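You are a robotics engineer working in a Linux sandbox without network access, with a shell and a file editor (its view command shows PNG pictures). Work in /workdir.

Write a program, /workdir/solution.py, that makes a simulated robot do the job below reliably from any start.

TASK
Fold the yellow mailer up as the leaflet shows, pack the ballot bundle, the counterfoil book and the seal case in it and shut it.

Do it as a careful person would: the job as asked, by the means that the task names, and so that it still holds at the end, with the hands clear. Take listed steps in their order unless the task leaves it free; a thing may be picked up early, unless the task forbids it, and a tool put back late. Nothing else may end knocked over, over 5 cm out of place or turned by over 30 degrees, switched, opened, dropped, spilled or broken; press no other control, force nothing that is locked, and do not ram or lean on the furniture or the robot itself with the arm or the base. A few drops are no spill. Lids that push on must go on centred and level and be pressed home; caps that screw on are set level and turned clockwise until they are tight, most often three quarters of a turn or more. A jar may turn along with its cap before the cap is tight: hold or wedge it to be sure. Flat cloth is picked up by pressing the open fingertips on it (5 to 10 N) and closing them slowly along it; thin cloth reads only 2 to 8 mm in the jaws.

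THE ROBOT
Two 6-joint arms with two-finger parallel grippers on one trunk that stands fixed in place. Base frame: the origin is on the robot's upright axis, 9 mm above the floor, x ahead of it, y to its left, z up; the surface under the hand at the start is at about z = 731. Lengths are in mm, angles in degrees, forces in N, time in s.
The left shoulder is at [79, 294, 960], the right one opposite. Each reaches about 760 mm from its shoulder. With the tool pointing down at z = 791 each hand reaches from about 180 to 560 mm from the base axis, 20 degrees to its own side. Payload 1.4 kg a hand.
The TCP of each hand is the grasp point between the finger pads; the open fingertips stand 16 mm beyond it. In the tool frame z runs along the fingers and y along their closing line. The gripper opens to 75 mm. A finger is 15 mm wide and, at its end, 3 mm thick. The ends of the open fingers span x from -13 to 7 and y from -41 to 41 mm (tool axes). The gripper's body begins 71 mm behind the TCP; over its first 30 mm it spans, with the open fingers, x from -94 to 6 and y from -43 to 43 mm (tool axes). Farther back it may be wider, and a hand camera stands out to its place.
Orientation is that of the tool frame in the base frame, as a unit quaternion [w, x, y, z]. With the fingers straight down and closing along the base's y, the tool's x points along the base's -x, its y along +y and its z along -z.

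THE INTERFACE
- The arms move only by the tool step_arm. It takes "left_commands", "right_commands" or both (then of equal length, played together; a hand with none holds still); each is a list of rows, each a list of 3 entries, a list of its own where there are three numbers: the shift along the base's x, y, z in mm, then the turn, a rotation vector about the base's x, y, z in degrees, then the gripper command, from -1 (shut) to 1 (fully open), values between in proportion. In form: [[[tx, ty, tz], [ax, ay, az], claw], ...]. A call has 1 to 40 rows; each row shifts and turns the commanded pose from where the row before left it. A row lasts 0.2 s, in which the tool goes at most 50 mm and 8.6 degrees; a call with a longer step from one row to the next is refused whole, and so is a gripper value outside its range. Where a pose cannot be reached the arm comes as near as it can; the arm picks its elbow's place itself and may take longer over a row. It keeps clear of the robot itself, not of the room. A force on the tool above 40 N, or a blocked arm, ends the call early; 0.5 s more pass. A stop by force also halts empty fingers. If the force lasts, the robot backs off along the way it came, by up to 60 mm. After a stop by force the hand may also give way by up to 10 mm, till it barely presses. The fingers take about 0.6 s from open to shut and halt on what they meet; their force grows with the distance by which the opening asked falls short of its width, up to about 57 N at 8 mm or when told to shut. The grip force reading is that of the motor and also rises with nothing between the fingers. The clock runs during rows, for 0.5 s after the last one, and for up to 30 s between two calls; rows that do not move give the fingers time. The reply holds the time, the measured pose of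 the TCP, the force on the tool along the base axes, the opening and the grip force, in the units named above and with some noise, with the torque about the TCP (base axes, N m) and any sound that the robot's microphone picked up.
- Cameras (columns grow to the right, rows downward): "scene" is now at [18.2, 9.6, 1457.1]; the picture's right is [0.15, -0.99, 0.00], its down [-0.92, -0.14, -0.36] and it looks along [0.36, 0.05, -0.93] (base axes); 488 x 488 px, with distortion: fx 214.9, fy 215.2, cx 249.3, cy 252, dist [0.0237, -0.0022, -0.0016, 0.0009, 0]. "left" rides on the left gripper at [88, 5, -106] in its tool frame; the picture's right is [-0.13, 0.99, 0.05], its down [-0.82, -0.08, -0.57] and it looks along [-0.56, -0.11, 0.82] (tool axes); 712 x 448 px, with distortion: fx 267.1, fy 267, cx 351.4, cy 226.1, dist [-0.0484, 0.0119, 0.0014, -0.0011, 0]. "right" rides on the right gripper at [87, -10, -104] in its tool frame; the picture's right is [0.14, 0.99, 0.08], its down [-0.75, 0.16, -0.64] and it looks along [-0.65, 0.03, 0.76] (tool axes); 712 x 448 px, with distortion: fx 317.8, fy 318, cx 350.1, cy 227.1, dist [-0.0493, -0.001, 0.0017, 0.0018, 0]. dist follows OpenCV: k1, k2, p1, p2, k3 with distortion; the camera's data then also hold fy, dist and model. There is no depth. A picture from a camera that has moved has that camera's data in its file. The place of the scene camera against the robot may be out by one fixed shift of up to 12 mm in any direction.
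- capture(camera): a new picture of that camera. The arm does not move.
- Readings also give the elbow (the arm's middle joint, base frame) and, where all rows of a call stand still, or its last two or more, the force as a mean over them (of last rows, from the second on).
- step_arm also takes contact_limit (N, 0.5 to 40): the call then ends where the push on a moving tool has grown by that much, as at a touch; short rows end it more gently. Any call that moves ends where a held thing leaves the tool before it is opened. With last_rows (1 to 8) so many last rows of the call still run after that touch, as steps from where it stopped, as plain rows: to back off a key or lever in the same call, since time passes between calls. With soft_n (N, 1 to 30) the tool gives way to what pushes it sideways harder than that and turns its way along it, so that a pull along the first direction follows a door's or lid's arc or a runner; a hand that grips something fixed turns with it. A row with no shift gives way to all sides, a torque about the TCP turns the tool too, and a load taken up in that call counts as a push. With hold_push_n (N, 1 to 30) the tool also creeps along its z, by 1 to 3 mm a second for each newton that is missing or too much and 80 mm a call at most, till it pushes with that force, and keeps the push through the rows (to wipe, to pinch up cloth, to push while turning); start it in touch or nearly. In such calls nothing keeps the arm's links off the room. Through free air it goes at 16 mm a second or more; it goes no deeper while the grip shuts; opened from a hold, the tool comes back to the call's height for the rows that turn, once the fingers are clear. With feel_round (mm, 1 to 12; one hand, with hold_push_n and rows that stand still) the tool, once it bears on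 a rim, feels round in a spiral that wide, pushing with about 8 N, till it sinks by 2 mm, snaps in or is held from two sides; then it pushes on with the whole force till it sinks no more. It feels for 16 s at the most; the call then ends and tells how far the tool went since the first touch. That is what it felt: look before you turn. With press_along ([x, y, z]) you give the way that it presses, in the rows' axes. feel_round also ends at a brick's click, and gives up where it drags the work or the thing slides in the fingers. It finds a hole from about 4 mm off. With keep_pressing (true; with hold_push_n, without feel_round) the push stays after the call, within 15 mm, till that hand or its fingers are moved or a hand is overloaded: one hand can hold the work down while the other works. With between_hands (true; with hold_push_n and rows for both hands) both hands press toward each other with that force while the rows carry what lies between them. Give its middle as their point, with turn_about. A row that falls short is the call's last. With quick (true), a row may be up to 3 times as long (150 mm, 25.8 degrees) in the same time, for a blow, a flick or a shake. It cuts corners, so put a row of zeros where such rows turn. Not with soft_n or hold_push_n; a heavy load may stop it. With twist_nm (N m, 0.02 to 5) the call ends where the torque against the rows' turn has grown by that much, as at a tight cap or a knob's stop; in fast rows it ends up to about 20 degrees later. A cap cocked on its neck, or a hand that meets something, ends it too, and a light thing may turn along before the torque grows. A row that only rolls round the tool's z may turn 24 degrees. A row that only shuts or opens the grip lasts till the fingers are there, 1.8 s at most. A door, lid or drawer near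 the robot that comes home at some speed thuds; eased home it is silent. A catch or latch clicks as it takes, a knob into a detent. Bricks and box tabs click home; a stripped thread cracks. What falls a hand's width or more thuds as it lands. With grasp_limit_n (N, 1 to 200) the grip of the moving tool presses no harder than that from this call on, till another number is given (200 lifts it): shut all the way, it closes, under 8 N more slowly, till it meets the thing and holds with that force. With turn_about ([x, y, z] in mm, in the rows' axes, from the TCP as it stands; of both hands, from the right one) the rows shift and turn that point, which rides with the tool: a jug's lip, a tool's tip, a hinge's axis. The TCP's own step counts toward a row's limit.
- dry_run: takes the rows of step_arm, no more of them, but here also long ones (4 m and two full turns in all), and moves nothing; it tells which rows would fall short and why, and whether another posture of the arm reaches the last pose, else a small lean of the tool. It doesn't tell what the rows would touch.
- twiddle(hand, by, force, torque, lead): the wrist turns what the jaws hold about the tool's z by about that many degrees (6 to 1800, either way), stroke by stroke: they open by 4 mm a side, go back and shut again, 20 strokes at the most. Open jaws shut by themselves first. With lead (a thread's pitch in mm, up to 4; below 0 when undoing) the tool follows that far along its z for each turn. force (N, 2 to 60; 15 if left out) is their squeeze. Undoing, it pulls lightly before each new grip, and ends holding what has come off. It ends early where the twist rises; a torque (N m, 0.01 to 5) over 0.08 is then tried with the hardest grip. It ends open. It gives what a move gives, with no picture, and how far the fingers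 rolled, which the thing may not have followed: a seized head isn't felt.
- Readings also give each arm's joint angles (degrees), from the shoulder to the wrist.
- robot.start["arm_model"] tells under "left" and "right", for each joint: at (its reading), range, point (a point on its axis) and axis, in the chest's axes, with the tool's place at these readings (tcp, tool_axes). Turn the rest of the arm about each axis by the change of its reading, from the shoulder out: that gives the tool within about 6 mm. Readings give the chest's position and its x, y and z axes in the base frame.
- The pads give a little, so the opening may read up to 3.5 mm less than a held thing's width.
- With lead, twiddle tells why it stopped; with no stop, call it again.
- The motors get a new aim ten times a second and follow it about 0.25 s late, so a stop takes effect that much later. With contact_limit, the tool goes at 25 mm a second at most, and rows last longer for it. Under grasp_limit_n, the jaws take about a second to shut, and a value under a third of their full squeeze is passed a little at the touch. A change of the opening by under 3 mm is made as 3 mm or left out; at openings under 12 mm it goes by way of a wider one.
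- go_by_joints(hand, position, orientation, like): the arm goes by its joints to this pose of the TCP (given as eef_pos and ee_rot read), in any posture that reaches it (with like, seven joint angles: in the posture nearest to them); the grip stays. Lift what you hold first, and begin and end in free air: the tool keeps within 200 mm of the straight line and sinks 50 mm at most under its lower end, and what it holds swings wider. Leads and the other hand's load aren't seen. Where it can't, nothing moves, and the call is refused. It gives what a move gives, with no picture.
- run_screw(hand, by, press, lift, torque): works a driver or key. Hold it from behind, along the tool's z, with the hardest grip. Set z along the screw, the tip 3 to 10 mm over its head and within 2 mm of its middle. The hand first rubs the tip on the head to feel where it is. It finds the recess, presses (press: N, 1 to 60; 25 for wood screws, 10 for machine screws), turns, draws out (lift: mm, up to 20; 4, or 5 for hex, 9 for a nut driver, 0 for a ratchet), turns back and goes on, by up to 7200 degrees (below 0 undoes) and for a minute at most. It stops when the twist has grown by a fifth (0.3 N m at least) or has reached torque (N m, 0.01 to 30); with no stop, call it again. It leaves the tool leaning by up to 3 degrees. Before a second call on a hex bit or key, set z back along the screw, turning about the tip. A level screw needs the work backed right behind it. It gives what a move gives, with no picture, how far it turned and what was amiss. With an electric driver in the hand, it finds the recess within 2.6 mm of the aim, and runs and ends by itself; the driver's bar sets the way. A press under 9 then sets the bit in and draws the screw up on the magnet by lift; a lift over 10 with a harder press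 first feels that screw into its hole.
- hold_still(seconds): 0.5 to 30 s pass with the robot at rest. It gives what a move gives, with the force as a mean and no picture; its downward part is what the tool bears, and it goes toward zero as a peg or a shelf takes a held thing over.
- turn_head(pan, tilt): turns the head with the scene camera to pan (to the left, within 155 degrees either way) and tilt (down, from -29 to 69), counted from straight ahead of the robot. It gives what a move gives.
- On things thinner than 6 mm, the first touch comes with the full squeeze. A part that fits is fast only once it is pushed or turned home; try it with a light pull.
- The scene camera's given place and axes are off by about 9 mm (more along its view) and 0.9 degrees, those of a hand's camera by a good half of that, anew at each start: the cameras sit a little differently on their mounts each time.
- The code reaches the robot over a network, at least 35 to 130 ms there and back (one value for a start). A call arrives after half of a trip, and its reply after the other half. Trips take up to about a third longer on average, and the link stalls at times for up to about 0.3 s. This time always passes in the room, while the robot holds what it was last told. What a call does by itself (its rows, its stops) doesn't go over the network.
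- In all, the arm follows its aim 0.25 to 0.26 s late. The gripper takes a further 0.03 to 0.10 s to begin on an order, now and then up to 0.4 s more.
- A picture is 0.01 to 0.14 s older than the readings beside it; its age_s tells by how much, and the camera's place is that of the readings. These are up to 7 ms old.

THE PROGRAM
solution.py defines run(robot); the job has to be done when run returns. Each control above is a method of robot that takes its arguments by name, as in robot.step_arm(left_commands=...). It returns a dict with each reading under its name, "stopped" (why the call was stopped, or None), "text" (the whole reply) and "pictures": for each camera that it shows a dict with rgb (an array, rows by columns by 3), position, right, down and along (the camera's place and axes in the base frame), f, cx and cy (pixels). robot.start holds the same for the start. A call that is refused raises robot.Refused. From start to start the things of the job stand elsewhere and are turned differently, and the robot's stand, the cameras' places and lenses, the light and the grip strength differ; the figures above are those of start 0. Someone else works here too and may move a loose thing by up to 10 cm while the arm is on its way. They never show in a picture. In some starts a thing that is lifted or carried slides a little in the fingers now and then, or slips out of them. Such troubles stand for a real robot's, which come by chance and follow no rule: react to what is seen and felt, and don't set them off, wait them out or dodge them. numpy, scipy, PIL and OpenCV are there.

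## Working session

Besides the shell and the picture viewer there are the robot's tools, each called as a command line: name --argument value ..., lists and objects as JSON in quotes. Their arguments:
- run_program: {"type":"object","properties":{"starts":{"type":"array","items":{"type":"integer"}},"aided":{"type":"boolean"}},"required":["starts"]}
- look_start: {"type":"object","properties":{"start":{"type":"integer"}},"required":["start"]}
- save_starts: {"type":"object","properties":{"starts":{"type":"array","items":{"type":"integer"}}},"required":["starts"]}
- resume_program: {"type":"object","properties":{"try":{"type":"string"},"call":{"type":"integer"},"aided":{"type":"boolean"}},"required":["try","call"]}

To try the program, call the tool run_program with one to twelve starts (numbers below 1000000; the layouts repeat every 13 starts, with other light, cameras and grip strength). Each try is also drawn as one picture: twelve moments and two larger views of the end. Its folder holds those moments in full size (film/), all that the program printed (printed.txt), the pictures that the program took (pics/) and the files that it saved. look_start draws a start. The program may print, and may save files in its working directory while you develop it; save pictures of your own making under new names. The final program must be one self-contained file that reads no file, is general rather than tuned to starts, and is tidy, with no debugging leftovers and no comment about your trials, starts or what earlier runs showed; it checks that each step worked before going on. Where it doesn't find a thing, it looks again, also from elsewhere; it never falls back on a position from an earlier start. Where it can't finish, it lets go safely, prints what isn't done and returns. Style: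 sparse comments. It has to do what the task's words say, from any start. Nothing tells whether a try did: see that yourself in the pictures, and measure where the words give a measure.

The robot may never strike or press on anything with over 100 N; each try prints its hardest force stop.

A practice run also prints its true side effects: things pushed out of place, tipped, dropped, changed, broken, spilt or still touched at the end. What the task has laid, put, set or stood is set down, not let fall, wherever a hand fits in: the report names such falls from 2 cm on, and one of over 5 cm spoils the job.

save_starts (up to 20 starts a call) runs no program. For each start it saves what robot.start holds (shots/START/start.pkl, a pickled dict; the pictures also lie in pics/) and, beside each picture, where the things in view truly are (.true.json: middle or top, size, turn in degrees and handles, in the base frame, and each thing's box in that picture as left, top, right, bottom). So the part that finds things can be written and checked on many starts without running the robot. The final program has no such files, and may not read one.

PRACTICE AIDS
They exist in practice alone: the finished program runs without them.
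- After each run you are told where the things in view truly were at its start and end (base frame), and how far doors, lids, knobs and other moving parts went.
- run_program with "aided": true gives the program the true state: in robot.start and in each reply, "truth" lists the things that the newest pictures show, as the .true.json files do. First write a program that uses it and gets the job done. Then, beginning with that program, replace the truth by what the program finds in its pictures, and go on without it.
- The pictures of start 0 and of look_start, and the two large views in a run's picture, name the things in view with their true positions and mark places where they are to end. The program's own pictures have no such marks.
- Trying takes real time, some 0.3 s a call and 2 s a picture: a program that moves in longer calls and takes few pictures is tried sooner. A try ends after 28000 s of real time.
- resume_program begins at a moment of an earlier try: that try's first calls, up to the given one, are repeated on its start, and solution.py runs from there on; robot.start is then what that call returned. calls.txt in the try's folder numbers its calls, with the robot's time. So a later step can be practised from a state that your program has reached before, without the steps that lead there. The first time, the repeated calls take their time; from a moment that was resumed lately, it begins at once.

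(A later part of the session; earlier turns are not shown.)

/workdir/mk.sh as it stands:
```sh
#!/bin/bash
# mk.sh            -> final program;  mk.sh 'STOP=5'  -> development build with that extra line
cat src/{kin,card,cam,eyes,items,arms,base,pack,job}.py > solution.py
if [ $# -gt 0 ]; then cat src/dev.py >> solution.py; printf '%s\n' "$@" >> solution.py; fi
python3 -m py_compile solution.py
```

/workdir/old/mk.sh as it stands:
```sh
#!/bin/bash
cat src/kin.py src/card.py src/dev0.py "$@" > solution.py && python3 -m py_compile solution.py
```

```bash
cd /workdir && cat src/job.py
```

```text
ERECT = {name: 90.0 * (name not in ("lid", "tuck") and "wing" not in name) for name in CREASES}
PIVOT = vec(60, 0, 0)


def under_lid(angle, v=106, r=150, push=(0, 0), hinge=66.5, behind=0):
    """The fingertip from the side behind the lid, which is turned like a page; push is across and along it."""
    out, normal = vec(cos(angle), 0, sin(angle)), vec(-sin(angle), 0, cos(angle))
    tip = vec(hinge, v, 0) + (r + 66.5 - hinge) * out - behind * normal
    dip, = lookup(tip[2], (5, 33), (55, 8)) if angle < 60 else lookup(angle, (60, 8), (90, 15), (165, 45))
    slant, = lookup(angle, (0, 20), (30, 15), (90, 12), (165, -10))
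    way = vec(cos(dip) * sin(slant), -cos(dip) * cos(slant), -sin(dip))
    return pointing(tip, way, force=push[0] * normal - push[1] * out)


def behind_lid(angle, r, push=(0, 0)):
    return under_lid(angle, 65, r, push, behind=4)


def on_side_wall(u, z, lean=30, grip=0, push=0):
    return aim([u, 104.7, z], 0, lean, 0, grip, force=[0, 0, -push])


def rolling(angle):
    """One finger turns the inner wall down by this angle while the other backs the outer wall."""
    v, z, tilt, lean, grip = lookup(
        angle, (20, 91, 124, 55, 27, 65), (50, 68, 112, 40, 27, 66), (75, 55, 93, 27, 27, 68), (90, 52, 79, 24, 27, 68),
        (110, 55, 60, 16, 28, 61), (135, 65, 41, 4, 30, 50), (160, 82, 28, -5, 33, 33), (180, 100, 24, -2, 33, 9))
    force = 3.5 * vec(0, -cos(angle), -sin(angle)) if angle < 100 else vec(0, 0, -1.5)
    return aim([8, v, z], tilt, lean, 0, grip, -1, force)


def side_creases(hand):
    return hand + " outer", hand + " top", hand + " inner"


def with_lid(step, angle):
    return step.within(about([66.5, 0, 72.8], [0, -angle, 0]))


def on_lid(angle, push=0, gap=2):
    return aim(with_lid(aim([66.5 + gap, 45, 158]), angle).tip, 43, 0, -70, force=[0, 0, -push])


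class Job(Packer):
    """Folds the mailer, step by step."""

    def calibrate(self, frame, *aims):
        views = [self.scene]
        for step in aims:
            self.go(BOTH, step.but(grip=75), frame=frame, rest=1)
            views += self.capture(*SIDE)
        self.box.fit(views, (50, 40, 30, 20, 12, 8, 5, 3, 3), learn=True)
        return views

    def look_around(self):
        self.go(BOTH, ASIDE)
        self.arms.reply = self.robot.turn_head(pan=0, tilt=62)
        self.box.search(*self.capture("scene"))
        self.box.fit([self.scene], (20, 12, 8))
        self.calibrate(pose([400, 0, self.table]), aim([-30, 230, 150], 30, 15), aim([-40, 150, 90], 30, 25, -90),
                       aim([-70, 130, 130], 10, 10, -30), aim([20, 190, 140], 55, -3, 88))
        self.go(BOTH, HOME)
        self.top, self.leaflet = map_table(self.scene, self.box.frame, self.box.fold)
        for name in reversed(ITEMS):
            self.locate(name)

    def refine(self):
        views = self.calibrate(self.box.frame, aim([-25, 140, 40], 8, 8), aim([0, 150, 90], 30, 25, -90),
                               aim([110, 160, 70], 55, 5, -35), aim([-30, 170, 70], 40, 10, 80))
        for hand in SIDE:
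            self.box.fit_fingertips([view for view in views if view.camera == hand])
        self.survey()

    def station(self, x):
        """The most central pose at this distance in which the mailer keeps clear of the leaflet."""
        clear = distance(self.leaflet)
        frames = [pose([x, y, self.box.frame[2, 3]], rz(y / 15)) for y in sorted(range(-100, 101, 10), key=abs)]
        return max(frames, key=lambda frame: min(clear[shadow(frame, self.box.fold)].min(), 12))

    def route(self, goal):
        """Poses through which the blank can be slid and turned to a goal."""
        start, clear = self.box.frame, distance(self.leaflet)

        def strokes(*stops):
            frames = []
            for A, B in zip(stops, stops[1:]):
                count = int(max(abs(heading(inv(A) @ B)) / 42, norm(B[:3, 3] - A[:3, 3]) / 170)) + 1
                frames += [blend(A @ pose(PIVOT), B @ pose(PIVOT), (k + 1) / count) @ pose(-PIVOT)
                           for k in range(count)]
            return frames

        def turned_at(x, y):
            return strokes(start, *[pose([x, y, T[2, 3]], T[:3, :3]) @ pose(-PIVOT) for T in (start, goal)], goal)

        if abs(heading(inv(start) @ goal)) < 42:
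            return strokes(start, goal)
        centres = sorted(((x, y) for x in (450, 430, 410) for y in range(-60, 121, 20)),
                         key=lambda c: np.hypot(c[0] - 450, c[1]))
        return turned_at(*max(centres, key=lambda c: min(values_at(clear, c), 305)))

    def stroke(self, goal):
        """Slides the blank under two fingertips."""
        start = self.box.frame
        middle = heading(blend(start, goal, 0.5))
        grab, span = (pose([-5, 0, 0]), 195) if abs(middle) < 20 else (pose([5, 0, 0], rz(-middle)), 120)
        frames = start @ grab, goal @ grab
        fingers = {hand: max((aim([0, span, 0], 14, lean).of(hand) for lean in (10, 20, 0, 30, -10)), key=lambda a: min(
            ease(hand, *[a.but([0, 0, z]).within(T) for T in frames for z in (0, 70)]), 20)) for hand in SIDE}
        begin, end = ({hand: a.within(frame) for hand, a in fingers.items()} for frame in frames)
        way = {hand: end[hand].tip - begin[hand].tip for hand in SIDE}
        self.arms.move({hand: [a.but([0, 0, 80]), a.but([0, 0, 40])] for hand, a in begin.items()}, rest=1)
        if self.box.agreement(self.capture("left")[0], 15) < 0.5:
            raise Trouble("the mailer has moved")
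        self.arms.move({hand: [a.but([0, 0, 10]), a.but([0, 0, 1], force=[0, 0, -7])] for hand, a in begin.items()},
                       mm=10)
        due = {hand: self.arms.at(hand)[:3, 3] + way[hand] for hand in SIDE}
        self.arms.move({hand: [a.but([0, 0, 1], force=3 * unit(way[hand]) - [0, 0, 7])] for hand, a in end.items()},
                       mm=8, deg=3)
        short = {hand: np.clip(due[hand] - self.arms.at(hand)[:3, 3], -25, 25) * [1, 1, 0] for hand in SIDE}
        self.arms.move({hand: [a.but(short[hand], force=a.force)] for hand, a in self.arms.aim.items()}, mm=8)
        self.arms.move({hand: [a.but([0, 0, 2]), a.but([0, 0, 70])] for hand, a in end.items()}, mm=15)
        self.box.frame = goal

    def is_at(self, x, leeway=1.0):
        off = inv(self.station(x)) @ self.box.frame
        return (abs(vec(*off[:2, 3], heading(off))) < leeway * vec(10, 14, 4)).all()

    def slide(self, x):
        self.attempt("slide the mailer", lambda: self.stroke(self.next_stroke(self.station(x))), lambda: self.is_at(x),
                     tries=20)

    def next_stroke(self, goal):
        frames = self.route(goal)
        step = inv(self.box.frame) @ frames[0]
        return frames[1 if len(frames) > 1 and norm(apply(step, PIVOT) - PIVOT) < 40 and abs(heading(step)) < 5 else 0]

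    def clear_space(self):
        stops = [self.box.frame, *self.route(self.station(360)), self.station(405)]
        self.swept = np.any([shadow(blend(A, B, s), self.box.fold) for A, B in zip(stops, stops[1:])
                             for s in np.linspace(0, 1, 7)], 0)
        zones = [(-60, 60, 250, 400), (170, 300, 100, 325), (-60, 60, -300, -250)]
        self.elbowroom = cover([apply(self.station(x), [[a, c, 0], [b, c, 0], [b, d, 0], [a, d, 0]])
                                for (a, b, c, d), x in zip(zones, (395, 360, 405))])
        taken, obstacles = distance(self.swept | self.elbowroom) < 4, standing(pose([410, 0, self.table]), ERECT)
        for name in sorted(ITEMS, key=lambda item: -abs(self.items[item][1, 3])):
            first = self.items[name]
            if values_at(taken, footprint(name, first)).any() or not best_grasp(first, obstacles):
                parked = []
                self.attempt(f"put the {name} aside", lambda: parked.append(self.park(name, obstacles)), lambda: parked,
                             tries=7)

    def pin(self, hand, spot, push, *approach):
        """Holds the mailer down with a fingertip."""
        self.go(hand, *[spot.but(shift) for shift in approach or [(0, 0, 70)]], spot.but([0, 0, 9]))
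        self.go(hand, spot.but(force=[0, 0, -push]), mm=5, rest=1)
        self.glance(OTHER[hand])

    def lift_wing(self):
        """Bends the left wing up by its edge, so that a finger can get under the lid."""
        def at_edge(angle, push=6.0, lift=0.0):
            return aim([210, 96.7 + 64 * cos(angle), level + 64 * sin(angle)], 12, 20, 0, 20, 1,
                       rx(angle) @ [0, -push, lift])

        self.slide(360)
        self.pin("right", aim([180, 45, 1], 25, 20, 20), 9)
        beside = aim([210, 171, -7], 12, 20, 0, 20, 1)
        self.go("left", beside.but([0, 4, 47]), beside.but([0, 1, 15]))
        self.go("left", beside, mm=4)
        level = self.miss("left")[2] - 7
        self.go("left", at_edge(0).but([0, 10, 0], force=[0, 0, -1.5]), at_edge(0, 2.5, -1.5), at_edge(0, 6.7, -1.5),
                mm=4)
        self.go("left", at_edge(0), at_edge(14, 6, 1.4), at_edge(28, 6, 2.1), at_edge(41, 5.5, 3), at_edge(55, 5, 3),
                mm=6, rest=1)
        self.leave("left", [0, 8, 1], [0, 16, 3], [0, 30, 5])
        self.leave("right", [0, 0, 60])

    def reach_under_lid(self):
        self.go("left", under_lid(1, 190).but([0, 0, 50]), under_lid(1, 180).but([0, 0, 10]))
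        self.go("left", under_lid(1, 175), under_lid(1), mm=8)

    def crease_front(self):
        """Turns the whole blank about the front crease, after which the front wall stays a little raised."""
        self.slide(360)
        self.pin("right", pointing([-85, 10, 1], [0.1, -0.4, -1], [-0.3, 1, 0]), 12)
        self.reach_under_lid()
        self.go("left", *[under_lid(a, push=(1, 0), hinge=-66.5) for a in (4, 10, 20, 30, 45, 60, 70)], mm=15)
        self.go("left", *[under_lid(a, hinge=-66.5) for a in (45, 30, 15, 8, 4)],
                *[under_lid(2, v) for v in (106, 130, 180)], under_lid(2, 190).but([0, 0, 50]), mm=20)
        self.leave("right", [0, 0, 80])

    def raise_front(self):
        def outside(angle, push=0):
            out, normal = vec(-cos(angle), 0, sin(angle)), vec(sin(angle), 0, cos(angle))
            r, gap, tilt, lean, rise = lookup(
                angle, (20, 67, 13, 30, 29, 50), (50, 62, 9, 30, 33, 25), (80, 58, 2, 30, 35, 0),
                (120, 60, 2, 30, 35, -40), (150, 60, 2, 25, 35, -80))
            return aim(vec(-66.5, 28, 0) + r * out - gap * normal, tilt, lean, -90, 36 if angle < 135 else 24, -1,
                       push * vec(cos(rise), 0, sin(rise)))

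        self.slide(410)
        self.pin("right", aim([22, 50, 1], 35, 0, 0), 15, [-30, 100, 115], [-20, 0, 105])
        start = self.box.fold["front"]
        before = aim([-81 - 73 * cos(start), 28, 65 * sin(start)], 30, 18, -90, 36, -1)
        self.go("left", before.but([0, 50, 60]), before)
        push, = lookup(start, (30, 5.5), (60, 7.5))
        self.braced("left", outside(start), mm=8)
        self.braced("left", *[outside(a, push * min(a / 60, 1)) for a in (35, 50, 70, 95, 115, 130) if a > start],
                    share=0.8, mm=8)
        if self.miss("left")[2] > -11:
            self.braced("left", outside(140, 8), outside(150, 13), outside(158, 17), share=0.5, mm=8, rest=7)
        self.braced("left", *[outside(a) for a in (135, 110, 85, 65)], mm=12)
        self.leave("left", [-10, 0, 60])
        self.leave("right", [-20, 0, 105], [-30, 100, 115])

    def crease_back(self):
        self.slide(360)
        self.pin("right", aim([15, 5, 1], 20, 8, -75), 12, [-30, 100, 115], [-20, 0, 105])
        self.reach_under_lid()
        self.braced("left", *[under_lid(a, push=(2, 0)) for a in (10, 20, 30, 45, 60, 75, 88)], mm=12)
        self.braced("left", *[under_lid(a) for a in (60, 45, 30, 20)], mm=20)
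        self.leave("right", [0, 0, 50], [0, 170, 90])
        self.leave("left", [0, 90, 0])

    def raise_back(self):
        def on_wall(angle, r, push=0):
            tip = vec(66.5 + r * cos(angle) + 4 * sin(angle), 50, r * sin(angle) - 4 * cos(angle))
            return pointing(tip, [-0.05, -0.6, -1], [-1, 0.3, 0], [-0.3 * push, 0, -push])

        self.slide(360)
        self.pin("right", pointing([10, 190, 1], [0.2, -0.45, -1], [-1, 0.3, 0]), 14)
        start = self.box.fold["back"] - 9
        self.go("left", under_lid(start, 200, 200), under_lid(start, 106, 200), behind_lid(start + 2, 200))
        self.go("left", *[behind_lid(angle, r, (1.5, 1.5)) for angle, r in (
            (45, 200), (60, 195), (75, 190), (90, 175), (105, 160), (120, 140), (128, 120)) if angle > start], mm=12)
        self.go("left", *[on_wall(a, 58, push) for a, push in ((132, 4), (142, 7), (152, 12), (158, 17))], mm=8, rest=5)
        self.go("left", on_wall(140, 58), on_wall(125, 65), behind_lid(110, 90), behind_lid(90, 100),
                behind_lid(70, 100), mm=12)
        self.leave("right", [-5, 20, 25], [-50, 60, 80])
        self.go("left", aim([120, 130, 100], 70, 20), aim([110, 200, 100], 60, 25))

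    def fold_ears(self, hand):
        def behind(end, angle, push=0, r=45, up=0):
            out, normal = vec(-end * sin(angle), cos(angle), 0), vec(-end * cos(angle), -sin(angle), 0)
            z, *attitude = lookup(angle, (20, 13, 35, 25, 80), (100, 18, 43, -8, 75)) if end < 0 else lookup(
                angle, (0, 20, 50, 0, -45), (50, 22, 60, 5, -25), (90, 24, 62, 15, -5), (125, 28, 58, 30, 15),
                (160, 32, 53, 38, 35))
            overhang = up * cos(self.box.fold["front"]) * (end < 0)
            return aim(vec(end * 69 - overhang, 105, z + up) + r * out - 6 * normal,
                       *attitude - vec(0, 0.4 * overhang, 0), force=push * normal)

        self.slide(408)
        self.pin(OTHER[hand], aim([0, 46, 1], 20, 8, -75), 15, [-35, 100, 115], [-25, 0, 105])
        for end, name in ((1, hand + " back ear"), (-1, hand + " front ear")):
            start = min(self.box.fold[name], 0) - 20
            way = [(-20, 110, 60), (start + 4, 85, 12)] if end > 0 else [(start + 8, 48, 70), (start, 48, 45)]
            if self.box.fold[name] < 80:
                self.go(hand, *[behind(end, angle, 0, r, up) for angle, r, up in way], behind(end, start))
                self.braced(hand, *[behind(end, a, 1.5) for a in (-15, 0, 20, 40, 60, 90)],
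                            *[behind(end, a, 2.5) for a in (110, 130, 150, 168)], mm=8, rest=5)
                self.braced(hand, *[behind(end, a) for a in (140, 110, 80)], mm=12)
                self.leave(hand, [0, 70, 40])
        self.leave(OTHER[hand], [-25, 0, 105], [-35, 100, 115])

    def clamp(self, hand, grasp, approach, squeeze, thickness):
        """Holds the mailer by a wall."""
        self.go(hand, grasp.but(approach, 40), grasp.but(grip=40))
        self.go(hand, grasp.but(), grasp_limit_n=squeeze, rest=3)
        if abs(self.arms.opening(hand) - thickness) > 0.55 * thickness:
            raise Trouble("the wall is not between the fingers")

    def press_lid_forward(self, hand, r):
        start = self.box.fold["back"] - 27
        self.go(hand, aim([100, 220, r], 60, 25), under_lid(start, 190, r), behind_lid(start, r))
        self.go(hand, behind_lid(78, r, (1, 0)), behind_lid(92, r, (1.5, 0)), mm=10)

    def release_lid(self, hand, r):
        self.go(hand, behind_lid(75, r), behind_lid(58, r), mm=8)
        self.go(hand, under_lid(55, 180, r), aim([100, 210, r], 60, 25), HOME)

    def reach_under_side(self, hand, z):
        self.go(hand, aim([-25, 285, z + 35], 57, 10), aim([-25, 280, z], 57, 10))
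        self.go(hand, aim([-25, 235, z], 57, 10), mm=8)

    def roll_over(self, hand):
        """Raises a side wall with one finger and bends its inner half over the other finger."""
        def outside(angle):
            tilt, lean, grip = lookup(angle, (0, 57, 10, 0), (25, 75, 15, 0), (50, 75, 22, 0), (70, 75, 28, 31),
                                      (90, 65, 28, 62), (100, 60, 28, 62))
            return aim([0, 108.3 + 124 * cos(angle) + 3 * sin(angle), 124 * sin(angle)], tilt, lean, 0, grip, -1,
                       1.5 * vec(0, -sin(angle), cos(angle)))

        if self.is_flat(hand):
            self.box.fold.update(zip(side_creases(hand), (8.0, 4.0, 3.0)))
            self.glance(*SIDE, creases=["back"])
            self.braced(hand, *[outside(a) for a in (10, 25, 40, 55, 70, 85, 95)], mm=10)
            self.braced(hand, *[rolling(a) for a in (30, 50, 75, 90, 105)], mm=8)
        else:
            way = [rolling(75).but().within(about([0, 108.3, 0], [-a, 0, 0])) for a in (48, 32, 16, -3)]
            self.go(hand, way[0].but([-20, 70, 25]), way[0])
            self.braced(hand, *way, *[rolling(a).within(pose([0, -4, 0])) for a in (90, 105)], mm=8)
        self.box.fold.update(zip(side_creases(hand), (90.0, 48.0, 57.0)))

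    def is_flat(self, hand):
        return sum(self.box.fold[crease] for crease in side_creases(hand)) < 80

    def roll_in(self, hand):
        """While the first wall goes down, the other hand keeps the back wall upright."""
        if not self.box.fast:
            self.press_lid_forward(OTHER[hand], 130)
        self.go(hand, *[rolling(a) for a in (105, 122, 135, 148, 160, 170, 180)], mm=4, rest=2, grasp_limit_n=200)
        if not self.box.fast:
            self.release_lid(OTHER[hand], 130)

    def seat(self, hand):
        """Leans on the rolled wall and works its tabs into their slots till they click and are home."""
        def astride(grip, push=0, z=11):
            return on_side_wall(12, z, 33, grip).but(force=push * vec(0.13, -0.03, -1))

        def knead(push, squeeze):
            self.go(hand, astride(15, push), astride(0, push), rest=4, most_strain=110, grasp_limit_n=squeeze)
            self.go(hand, astride(15, push), rest=3, most_strain=110)

        self.go(hand, astride(0, z=24), rest=3, grasp_limit_n=35)
        if self.arms.opening(hand) > 13 or norm(self.miss(hand)) > 15:
            raise Trouble("the inner wall has not gone down")
        self.go(hand, astride(15, z=24), rest=2)
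        self.go(hand, astride(15), mm=3)
        if self.miss(hand)[2] > 9:
            raise Trouble("the hand does not get down on the wall")
        self.go(hand, astride(15, 13), rest=2)
        for push, squeeze in 2 * ((13, 40), (15, 12), (17, 12), (17, 35), (19, 12), (21, 25), (22, 12)):
            if self.arms.clicks < 2:
                knead(push, squeeze)
        if self.arms.clicks:
            for push in (16, 19, 22):
                knead(push, 15)

    def latch(self, hand):
        with suppress(Trouble):
            self.roll_in(hand)
            self.seat(hand)
        if not self.arms.clicks:
            self.go(hand, self.here(hand).but(), *[rolling(a).but() for a in (170, 160, 135, 110, 90, 75)],
                    rolling(75).but().within(about([0, 108.3, 0], [-45, 0, 0])), mm=8)
            raise Trouble("the tabs do not click")
        self.box.fast |= {"front", "back"} if self.box.fast else set()
        self.box.fast |= {name for name in CREASES if hand in name and "wing" not in name}
        self.box.fold.update(dict.fromkeys(self.box.fast, 90.0), front=89.0, back=90.5)
        self.go(hand, on_side_wall(12, 19, 33, 15), on_side_wall(12, 19, 33, 30), on_side_wall(4, 45, 33, 30), mm=8)
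        self.go(hand, on_side_wall(-32, 110, 33, 30), HOME)

    def first_side(self):
        def on_front_wall(angle, push=0, tipped=0):
            step = aim([-66.5, 65, 45], 30, 0, -90, force=[0, 0, -push])
            return step.within(about([66.5, 0, 0], [0, tipped, 0]) @ about([-66.5, 0, 0], [0, angle - 90, 0]))

        if self.is_flat("left"):
            self.slide(408)
        else:
            self.centre(1.5)
        self.arms.clicks = 0
        self.clamp("right", on_front_wall(self.box.fold["front"]), [-5, 0, 60], 20, 3)
        self.go("right", on_front_wall(80, 6), on_front_wall(96, 8), on_front_wall(88, 8), mm=6)
        self.box.fold["front"] = 88.0
        self.press_lid_forward("left", 100)
        self.release_lid("left", 100)
        if self.is_flat("left"):
            self.go("right", on_front_wall(88), on_front_wall(88, -1, 6), on_front_wall(88, -1, 13), mm=6)
            self.reach_under_side("left", 4)
            self.go("right", on_front_wall(88), on_front_wall(88, 8), mm=6)
        self.roll_over("left")
        self.leave("right", [0, 0, 70], grip=40)
        self.latch("left")

    def tow(self, hand, grasp, approach, thickness):
        """Holds the mailer by a wall and draws it to its station."""
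        self.clamp(hand, grasp, approach, 30, thickness)
        self.box.frame = self.station(410)
        self.go(hand, grasp, grasp.but(force=[0, 0, -4.5]), mm=8, deg=3, rest=1)
        self.glance(OTHER[hand], "scene")

    def hold_front_wall(self, hand):
        self.tow(hand, aim([-66.5, 55, 42], 35, 0, -90), [-10, 20, 63], 3)

    def hold_side_wall(self, hand):
        self.centre()
        self.tow(hand, on_side_wall(-14, 44, 31), [-21, 0, 65], 9)

    def centre(self, leeway=2.2):
        if not self.is_at(410, leeway):
            hand = "left" if self.box.frame[1, 3] > 0 else "right"
            self.hold_front_wall(hand)
            self.leave(hand, [-15, 40, 50], [-30, 120, 70], grip=30)
            self.survey()

    def second_side(self):
        def holding(push, tipped=0):
            return hold.but(force=[0, 0, -push]).within(about([0, 110, 0], [-tipped, 0, 0]))

        self.hold_side_wall("left")
        self.arms.clicks, hold = 0, self.here("left")
        if self.is_flat("right"):
            self.go("left", holding(2, 4), holding(2, 8), mm=6, deg=3)
            self.reach_under_side("right", 20)
            self.go("left", holding(2), holding(5), mm=6, deg=3)
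        self.roll_over("right")
        self.latch("right")
        self.leave("left", [-15, 0, 50], [-35, 0, 70], grip=30)

    def load(self, name):
        self.centre()
        self.pack(name)

    def fold_wing(self, hand):
        def around(angle, push=0, ahead=0):
            grip, = lookup(angle, (95, 70), (120, 54), (150, 32), (175, 11))
            return aim([66.5 - ahead - 47 * sin(angle) + 3 * cos(angle), 96.7 + 47 * cos(angle) + 2 * sin(angle), 138],
                       55, -3, 88, grip, 1, [-0.7 * push * max(cos(angle), 0), -push * sin(angle), 0])

        if hand == "left":
            self.hold_side_wall("right")
        else:
            self.hold_front_wall("left")
        self.go(hand, around(-25).but([-50, 90, 0]), around(-25).but([0, 50, 0]), around(-25), grasp_limit_n=200)
        self.braced(hand, around(0), around(25, 1.2, 7), around(50, 2.4, 4),
                    *[around(a, 2.8) for a in (75, 95, 120, 150, 175)], mm=6, rest=8)
        self.go(hand, around(175).but(grip=60), rest=2)
        self.leave(hand, [-10, 80, 10], [-60, 170, 0])
        self.leave(OTHER[hand], [-15, 20, 50], [-35, 60, 75], grip=30)

    def crease_tuck(self):
        def pinching(lid, angle, grip=0, push=0):
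            step = aim([66.5, 40, 236], 45, 0, -90, grip).within(about([66.5, 0, 202.2], [0, -angle, 0]))
            return with_lid(step, lid).but(force=[push, 0, 0])

        self.hold_front_wall("left")
        start = pinching(self.box.fold["lid"], self.box.fold["tuck"], 50)
        self.go("right", start.but([-60, 190, -20]), start.but([0, 110, 0]), start)
        self.go("right", start.but(grip=0), grasp_limit_n=200, rest=3)
        self.braced("right", pinching(-3, 50, 0, 2), pinching(-12, 85, 0, 2.5), pinching(-24, 108, 0, 3), mm=8, rest=1)
        self.braced("right", pinching(-8, 70), pinching(0, 42), mm=8)
        self.go("right", pinching(0, 42, 30), rest=2)
        self.leave("right", [0, 85, 10], [-40, 190, 0])
        self.leave("left", [-15, 40, 50], [-30, 120, 70], grip=30)

    def span_tuck(self):
        """Bends the tuck far under and holds it so, with one finger on it and the other behind the lid."""
        def on_tuck(angle, lid=0):
            r, grip, push, *attitude = lookup(
                angle, (20, 54, 70, 0, 53, 9), (48, 55, 70, 0, 48, 5), (70, 54, 70, 2.2, 43, 0),
                (95, 51, 70, 3.6, 39, 0), (120, 49, 52, 3.5, 35, 0), (135, 48, 41, 3, 35, 0))
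            tip = aim([66.5 - r * sin(angle) + 3 * cos(angle), 40, 202.2 + r * cos(angle) + 2 * sin(angle)])
            return aim(with_lid(tip, lid).tip, *attitude, -90, grip, -1, [0.25 * push * (angle > 90), 0, -push])

        self.centre(1.3)
        self.pin("left", aim([-52, 86, 73], 60, 0, -90), 6, [-10, 70, 50], [0, 0, 25])
        # On a steep tuck the fingertip slides, and the lid leans forward until it takes hold.
        start = min(self.box.fold["tuck"], 80)
        leans = np.clip((68 - start) / 3, 0, 8) * vec(0, 0.8, 1, 0.6, 0.2)
        leans += self.box.fold["lid"] * vec(1, 1, 1, 0.7, 0.4)
        above = on_tuck(start - 20, leans[0]).but()
        self.go("right", above.but([-30, 170, -40]), above.but([0, 85, 0]), above, grasp_limit_n=200)
        self.braced("right", *map(on_tuck, np.linspace(start + 5, 95, 5), leans), on_tuck(120), on_tuck(135),
                    mm=6, rest=1)
        self.leave("left", [0, 5, 18], [-10, 70, 40])
        self.box.fold["tuck"] = 135.0
        self.glance("left", "right", creases=["lid", "tuck"])
        if self.box.fold["tuck"] < 109 or self.miss("right")[2] > 16:
            raise Trouble("the tuck has slipped from the fingers")

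    def lower_lid(self):
        """The right hand steers the tuck in behind the front wall, and the left takes the lid over."""
        def lowered(angle):
            step = with_lid(aim([47, 40, 169 + slid], 35, -10 * min(angle / 45, 1), -90, 41), angle)
            return step.but(force=[-0.6 * sin(2 * angle), 0, -3])

        slid = max(self.miss("right")[2], 0)
        self.box.fold.update(tuck=90.0, lid=90.0)
        self.go("right", *[lowered(angle) for angle in (15, 30, 45, 58, 70)], mm=6)
        self.go("left", on_lid(70, gap=50).but([0, 100, 0]), on_lid(70, gap=30))
        self.go("left", on_lid(70, 3), mm=6)
        last = self.here("right")
        self.go("right", last.but(grip=last.grip + 4), last.but(-60 * last.T[:3, 2], last.grip + 10), mm=8)
        self.go("right", HOME)

    def shut(self):
        if self.box.fold["lid"] > 30:
            raise Trouble("the lid has sprung half open")
        self.box.fast |= {"left wing", "right wing"}
        self.span_tuck()
        self.lower_lid()
        self.go("left", on_lid(80, 4), on_lid(90, 4), on_lid(90, 10), mm=5, rest=2)
        self.go("left", on_lid(90), on_lid(90, gap=70), mm=8)

    def bend(self, act, least, *creases, also=(), tries=4):
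        self.attempt("fold the " + " and the ".join(creases), act,
                     lambda: all(self.box.fold[crease] > least for crease in creases), *creases, *also, tries=tries)

    def steps(self):
        yield "find the things", self.look_around
        yield "clear a space", self.clear_space
        yield "lay the mailer straight", lambda: self.slide(360)
        yield "check the hands against the cameras", self.refine
        yield "lift a wing", lambda: self.bend(self.lift_wing, 8, "left wing", tries=10)
        yield "crease the front wall", lambda: self.bend(self.crease_front, 13, "front")
        yield "raise the front wall", lambda: self.bend(
            self.raise_front, 70, "front", also=("left front ear", "right front ear"))
        yield "crease the back wall", lambda: self.bend(self.crease_back, 18, "back")
        yield "raise the back wall", lambda: self.bend(self.raise_back, 70, "back")
        for hand in ("right", "left"):
            yield f"fold the {hand} ears in", lambda h=hand: self.bend(
                lambda: self.fold_ears(h), 77, h + " back ear", h + " front ear", also=("front", "back"))
        for hand, act in (("left", self.first_side), ("right", self.second_side)):
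            yield f"roll the {hand} wall in", lambda h=hand, a=act: self.attempt(
                f"latch the {h} wall", a, lambda: h + " inner" in self.box.fast, "front", "back", *side_creases(h))
        for name in ITEMS:
            yield f"pack the {name}", lambda n=name: self.attempt(
                f"pack the {n}", lambda: self.load(n), lambda: self.is_packed(n), tries=8)
        for hand in SIDE:
            yield f"fold the {hand} wing", lambda h=hand: self.bend(lambda: self.fold_wing(h), 87, h + " wing")
        yield "fold the tuck", lambda: self.bend(self.crease_tuck, 28, "tuck")
        yield "shut the lid", lambda: self.attempt(
            "shut the lid", self.shut, lambda: self.box.fold["lid"] > 84 and self.quality > 0.88, "lid", "tuck")


def run(robot):
    job = Job(robot)
    steps = list(job.steps())
    for number, (_, step) in enumerate(steps):
        try:
            step()
        except Exception as trouble:
            job.let_go()
            print(f"Stopped: {trouble}. Not done:", ", ".join(what for what, _ in steps[number:]))
            return
```

```bash
cd /workdir && cat src/pack.py
```

```text
SHOULDER = {hand: vec(60, 300 * side) for hand, side in SIDE.items()}
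PACKING_LEAN = 30


def ease(hand, *aims):
    """How far these aims keep from the joints' ends and from the robot's trunk."""
    margins = []
    for step in aims:
        q, margin = step.joints(hand)
        x, _, z, radius = np.vstack(bulk(q, SIDE[hand], step.grip))[:-14].T
        margins += [margin, np.min(np.hypot(np.maximum(x - 152, 0), np.maximum(abs(z - 825) - 25, 0)) - radius)]
    return min(margins)


def standing(frame, angles):
    """Points on the edges of all that stands up from the table."""
    places = folded(frame, angles)[RIM[:, 0].astype(int)]
    points = dot(places[:, :3, :3], RIM[:, None, 1:4]) + places[:, :3, 3]
    return points[points[:, 2] > frame[2, 3] + 8]


def room(hand, step, points):
    balls = np.vstack(bulk(step.joints(hand)[0], SIDE[hand], step.grip))[:-14]
    return np.min(norm(points[:, None] - balls[:, :3]) - balls[:, 3], initial=100)


def footprint(name, place):
    return apply(place, vec([1, 1, 0], [1, 0, 0], [1, -1, 0], [0, -1, 0], [-1, -1, 0], [-1, 0, 0], [-1, 1, 0],
                            [0, 1, 0]) * [*ITEMS[name] / 2, 0])


def values_at(cells, points):
    return cells[tuple(np.clip(cell_of(points), 0, np.array(cells.shape) - 1).T)]


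def facing(hand, point):
    """A pose at this point that looks away from a hand's shoulder."""
    return pose(point, rz(atan(*(point[:2] - SHOULDER[hand])[::-1])))


def grasp_at(place, lean, grip=75):
    """A grasp at an item's middle or, with the hand stretched far out, at its nearer end."""
    return aim([-3 - 4.5 * max(lean - 42, 0), 0, 5], 0, lean, 0, grip).within(place)


def best_grasp(place, obstacles, leans=(PACKING_LEAN,), grip=75):
    """Hand, item pose as that hand takes it, and lean of a grasp across an item's width."""
    for lean in leans:
        for hand in sorted(SIDE, key=lambda h: -SIDE[h] * place[1, 3])[:2 if abs(place[1, 3]) < 110 else 1]:
            options = []
            for turned in (place, place @ pose(R=rz(180))):
                path = [grasp_at(turned, lean, grip).but([0, 0, z]) for z in (0, 50, 100)]
                options.append((min(ease(hand, *path), *(room(hand, step, obstacles) + 5 for step in path)), turned))
            margin, turned = max(options, key=lambda option: option[0])
            if margin > 7:
                return hand, turned, lean
    return None


class Packer(Worker):
    """Handles the three items."""

    def __init__(self, robot):
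        super().__init__(robot)
        self.items, self.laid, self.packed, self.gap_made = {}, set(), {}, False
        self.top = self.leaflet = self.swept = self.elbowroom = self.carried = None

    @property
    def table(self):
        return self.box.frame[2, 3] - 1.5

    def obstacles(self):
        return standing(self.box.frame, self.box.fold)

    def others(self, name):
        """The cells under the other items on the table."""
        return cover([footprint(other, self.items[other]) for other in self.items.keys() - {name, *self.packed}])

    def sighting(self, view, name, within):
        """The best match for an item in one view, up to some distance from where it was last, and its clarity."""
        off = norm(GRID - self.items[name][:2, 3]) if name in self.items else np.full(self.top.shape, 100)
        bare = ~shadow(self.box.frame, self.box.fold)
        where = (off < within) & (distance(self.top) < 14)
        where &= (distance(self.leaflet) > 20) & (distance(self.others(name)) > 8)
        if view.camera in SIDE and self.box.fast and self.in_box(name) is None:
            where &= bare
        favour = 0.16 * (off < 15) - 0.16 * (distance(~self.top) < 6)
        for v in self.packed.values():
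            favour -= 0.3 * (norm(GRID - apply(self.box.frame, [3, v, 0])[:2]) < 25)
        place, clarity = find_item(view, name, self.table, where, bare, favour)
        hidden = 1 if place is None else 1 - view.sees(footprint(name, place) + [0, 0, 16]).mean()
        return place, 0 if hidden > 0.4 else clarity - 1.5 * hidden * (view.camera == "scene")

    def spot(self, views, name, least, within=2000):
        place, clarity = max((self.sighting(view, name, within) for view in views), key=lambda found: found[1])
        if clarity > least:
            self.items[name] = place
        return clarity > least

    def locate(self, name):
        if self.spot([self.scene], name, 0.42, 160):
            return
        for outlook, least in ((ASIDE, 0.32), (aim([380, 330, 960], 0, 15), 0.32),
                               (aim([330, 170, 960], 0, 10, 60), 0.32), (ASIDE, 0.22)):
            self.go(BOTH, outlook, frame=ROOM, rest=1)
            if self.spot(self.capture(*CAMERAS), name, least):
                return self.go(BOTH, HOME)
        raise Trouble(f"the {name} is not to be seen")

    def travel(self, hand, *aims, **options):
        """Takes a hand to the first aim by way of a point beside the mailer, and on through the others."""
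        start = self.arms.aim[hand]
        a, b = ((step.tip - self.box.frame[:3, 3] - [50, 0, 0]) * [1, SIDE[hand], 1] for step in (start, aims[0]))
        if a[0] * b[0] < 0 and self.box.fold["back"] > 45:
            share = a[0] / (a[0] - b[0])
            outward = max(300 - a[1] - share * (b[1] - a[1]), 0) * SIDE[hand]
            aims = start.toward(aims[0], share).but([0, outward, 0]), *aims
        self.arms.move({hand: aims}, **options)

    def sweep(self, name):
        """Pushes an item that cannot be grasped toward easy reach, or as nearly that way as a finger can."""
        place, obstacles = self.items[name], self.obstacles()
        hand = "left" if place[1, 3] > 0 else "right"
        toward = unit(vec(430, 350 * SIDE[hand], place[2, 3]) - place[:3, 3])
        attitudes = [(tilt, lean) for lean in (20, 35, 5, 46, -10) for tilt in (0, -25 * SIDE[hand])] + [(0, 57, 90)]
        for turn, attitude in product((0, 30, -30, 60, -60, 90, -90), attitudes):
            way = rz(turn) @ toward
            spot = place[:3, 3] - way * (abs(way @ place[:3, :2]) @ ITEMS[name] / 2 + 20)
            start = aim([0, 0, 7], *attitude).within(facing(hand, spot))
            path = [start.but(along * way + [0, 0, up])
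                    for along, up in ((0, 70), (0, 20), (0, 0), (95, 0), (85, 5), (85, 80))]
            if min(ease(hand, *path), *(room(hand, step, obstacles) for step in path)) > 5:
                self.travel(hand, *path[:2])
                self.arms.move({hand: path[2:]}, mm=10)
                return self.travel(hand, HOME.of(hand))
        raise Trouble(f"the {name} is out of reach")

    def pick(self, name, hand, place, lean, grip=75):
        """Lifts an item after a last look at it from close by."""
        for _ in range(3):
            grasp = grasp_at(place, lean, grip)
            self.travel(hand, grasp.but([0, 0, 110]), grasp.but([0, 0, 55]), rest=1)
            if not self.spot(self.capture(hand), name, 0.3, 130):
                raise Trouble(f"the {name} is not under the hand")
            seen = max((self.items[name] @ pose(R=rz(a)) for a in (0, 180)), key=lambda T: T[:3, 0] @ place[:3, 0])
            moved, place = inv(place) @ seen, seen
            if norm(moved[:3, 3]) < 25 and abs(heading(moved)) < 12:
                # The hand's camera looks along the item and is no surer of that direction than the head's.
                place = place @ pose([-moved[0, 3] / 2, 0, 0])
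                break
            if best_grasp(place, self.obstacles(), [lean], grip) is None or ease(hand, grasp_at(place, lean)) < 7:
                raise Trouble(f"the {name} has moved")
        grasp = grasp_at(place, lean, grip)
        self.arms.move({hand: [grasp.but([0, 0, 30])]}, mm=12, rest=1)
        grasp = grasp.but((grasp.tip - self.arms.at(hand)[:3, 3]) * [0.7, 0.7, 0])
        self.arms.move({hand: [grasp.but([0, 0, 20]), grasp]}, mm=8)
        self.arms.move({hand: [grasp.but(grip=0)]}, rest=5, grasp_limit_n=18)
        self.check_held(name, hand)
        self.carried = name, hand, place, lean
        self.arms.move({hand: [grasp.but([0, 0, 100], 0)]}, mm=20)
        self.check_held(name, hand)

    def check_held(self, name, hand):
        if abs(self.arms.opening(hand) - ITEMS[name][1]) > 4:
            raise Trouble(f"the {name} is not in the hand")

    def put(self, name, hand, place, lean):
        grasp, free = grasp_at(place, lean, 0), ITEMS[name][1] + 4
        self.arms.move({hand: [grasp.but([0, 0, 35])]}, mm=20, rest=1)
        self.check_held(name, hand)
        grasp = grasp.but((grasp.tip - self.arms.at(hand)[:3, 3]) * [0.7, 0.7, 0])
        self.arms.move({hand: [grasp.but([0, 0, -1])]}, mm=8, rest=1)
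        self.arms.move({hand: [grasp.but([0, 0, -1], free)]}, rest=3)
        self.arms.move({hand: [grasp.but([0, 0, z], free) for z in (8, 16, 25, 100)]})
        self.items[name], self.carried = place, None

    def let_go(self):
        """An item that is still in the hand is first put back."""
        if self.carried:
            (name, hand, place, lean), self.carried = self.carried, None
            with suppress(Trouble, self.robot.Refused):
                self.check_held(name, hand)
                now, above = self.arms.aim[hand], grasp_at(place, lean, 0).but([0, 0, 100])
                self.arms.move({hand: [now.but([0, 0, above.tip[2] - now.tip[2]], 0)]}, mm=20)
                self.travel(hand, above, mm=20)
                self.put(name, hand, place, lean)
        super().let_go()

    def handy(self, name, grip=75):
        """A grasp for an item, which is pushed to where there is one."""
        for _ in range(4):
            self.locate(name)
            grasp = best_grasp(self.items[name], self.obstacles(), (PACKING_LEAN, 15, 0, 42, -15, 47), grip)
            if grasp:
                return grasp
            self.sweep(name)
            self.survey()
        raise Trouble(f"the {name} cannot be grasped")

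    def parking(self, name, hand, lean, obstacles):
        """A place on the bare table, out of the way of the work, from which an item can be packed."""
        free = (distance(self.others(name)) > 28) & (distance(self.leaflet) > 40) & (distance(~self.top) > 6)
        free &= distance(self.swept | shadow(self.box.frame, self.box.fold)) > 15
        places = [facing(hand, vec(*p, self.table)) for p in GRID[::3, ::3][free[::3, ::3]]]
        places = [place for place in places if values_at(free, footprint(name, place)).all()]
        crowding = distance(distance(self.elbowroom) > 10) + np.maximum(30 - distance(~self.top), 0) / 3

        def cost(place):
            return norm(place[:3, 3] - self.items[name][:3, 3]) + 30 * values_at(crowding, footprint(name, place)).max()

        for place in sorted(places, key=cost):
            paths = [grasp_at(place, a).but([0, 0, z]) for a in (lean, PACKING_LEAN) for z in (0, 100)]
            if all(ease(hand, step) > 12 and room(hand, step, obstacles) > 15 for step in paths):
                return place
        raise Trouble(f"there is no room for the {name}")

    def park(self, name, obstacles):
        hand, place, lean = self.handy(name)
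        goal = self.parking(name, hand, lean, obstacles)
        self.pick(name, hand, place, lean)
        self.travel(hand, grasp_at(goal, lean, 0).but([0, 0, 50]), mm=20)
        self.put(name, hand, goal, lean)
        self.travel(hand, HOME.of(hand))

    def in_box(self, name):
        """An item's pose in the mailer, if it lies there."""
        place = inv(self.box.frame) @ self.items[name]
        return place if abs(place[0, 3]) < 64 and abs(place[1, 3]) < 100 else None

    def is_packed(self, name):
        """An item that fell in or lies askew counts only if it cannot be taken up and laid anew."""
        self.locate(name)
        place = self.in_box(name)
        if place is None:
            return False
        neat = name in self.laid and (abs(footprint(name, place)[:, :2] - [6, 0]) < [60, 90]).all()
        if neat or not best_grasp(self.items[name], self.obstacles(), grip=ITEMS[name][1] + 12):
            self.packed[name] = place[1, 3]
        return name in self.packed

    def pack(self, name):
        """The first two items go to either side, and the last between them."""
        self.laid.discard(name)
        others, inside = list(self.packed.values()), self.in_box(name) is not None
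        hand, place, lean = self.handy(name, ITEMS[name][1] + 12 if inside else 75)
        if lean != PACKING_LEAN:
            return self.park(name, self.obstacles())
        middle = -sum(np.sign(v) * ITEMS[other][1] for other, v in self.packed.items()) / 2 * (len(others) > 1)
        v = max((38 * SIDE[hand], -38 * SIDE[hand], middle), key=lambda v: min((abs(v - w) for w in others), default=0))
        if v == middle and not (inside or self.gap_made):
            self.spread(hand, middle)
        self.pick(name, hand, place, lean, ITEMS[name][1] + 12 if inside else 75)
        over = grasp_at(pose([-20, v * SIDE[hand], 105]), lean, 0)
        if not inside:
            self.travel(hand, over.but([0, 250, 0]).of(hand).within(self.box.frame), mm=20, rest=1)
        self.check_held(name, hand)
        before = self.box.frame
        if not self.find(self.capture(OTHER[hand], "scene")) or norm(self.box.frame[:3, 3] - before[:3, 3]) > 30:
            raise Trouble("the mailer has moved")
        self.go(hand, over.but([0, 60, 0]), over.but([15, 0, -5]), mm=20)
        self.check_held(name, hand)
        self.put(name, hand, self.box.frame @ pose([3, v, 1.5]), lean)
        self.laid.add(name)
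        self.go(hand, over, HOME)

    def spread(self, hand, v):
        """Opens the fingers between the first two items to make room for the third."""
        middle = aim([12, v * SIDE[hand], 7], 0, 35)
        self.go(hand, middle.but([-27, 0, 110]), middle.but([0, 0, 50]))
        self.go(hand, middle, mm=8)
        self.go(hand, *[middle.but(grip=grip) for grip in range(16, 52, 5)], rest=1)
        self.gap_made = True
        self.go(hand, middle.but(grip=45), middle.but([0, 0, 50], 45), middle.but([-27, 0, 110]), HOME)
```

```bash
cd /workdir && sed -i 's/tries=20)/tries=30)/' src/job.py && ./mk.sh && python -c "import ast;ast.parse(open('solution.py').read())" && python -c "import solution" && grep -n "tries=30" solution.py && cp solution.py old/solution_109.py
```

```text
1243:                     tries=30)
```

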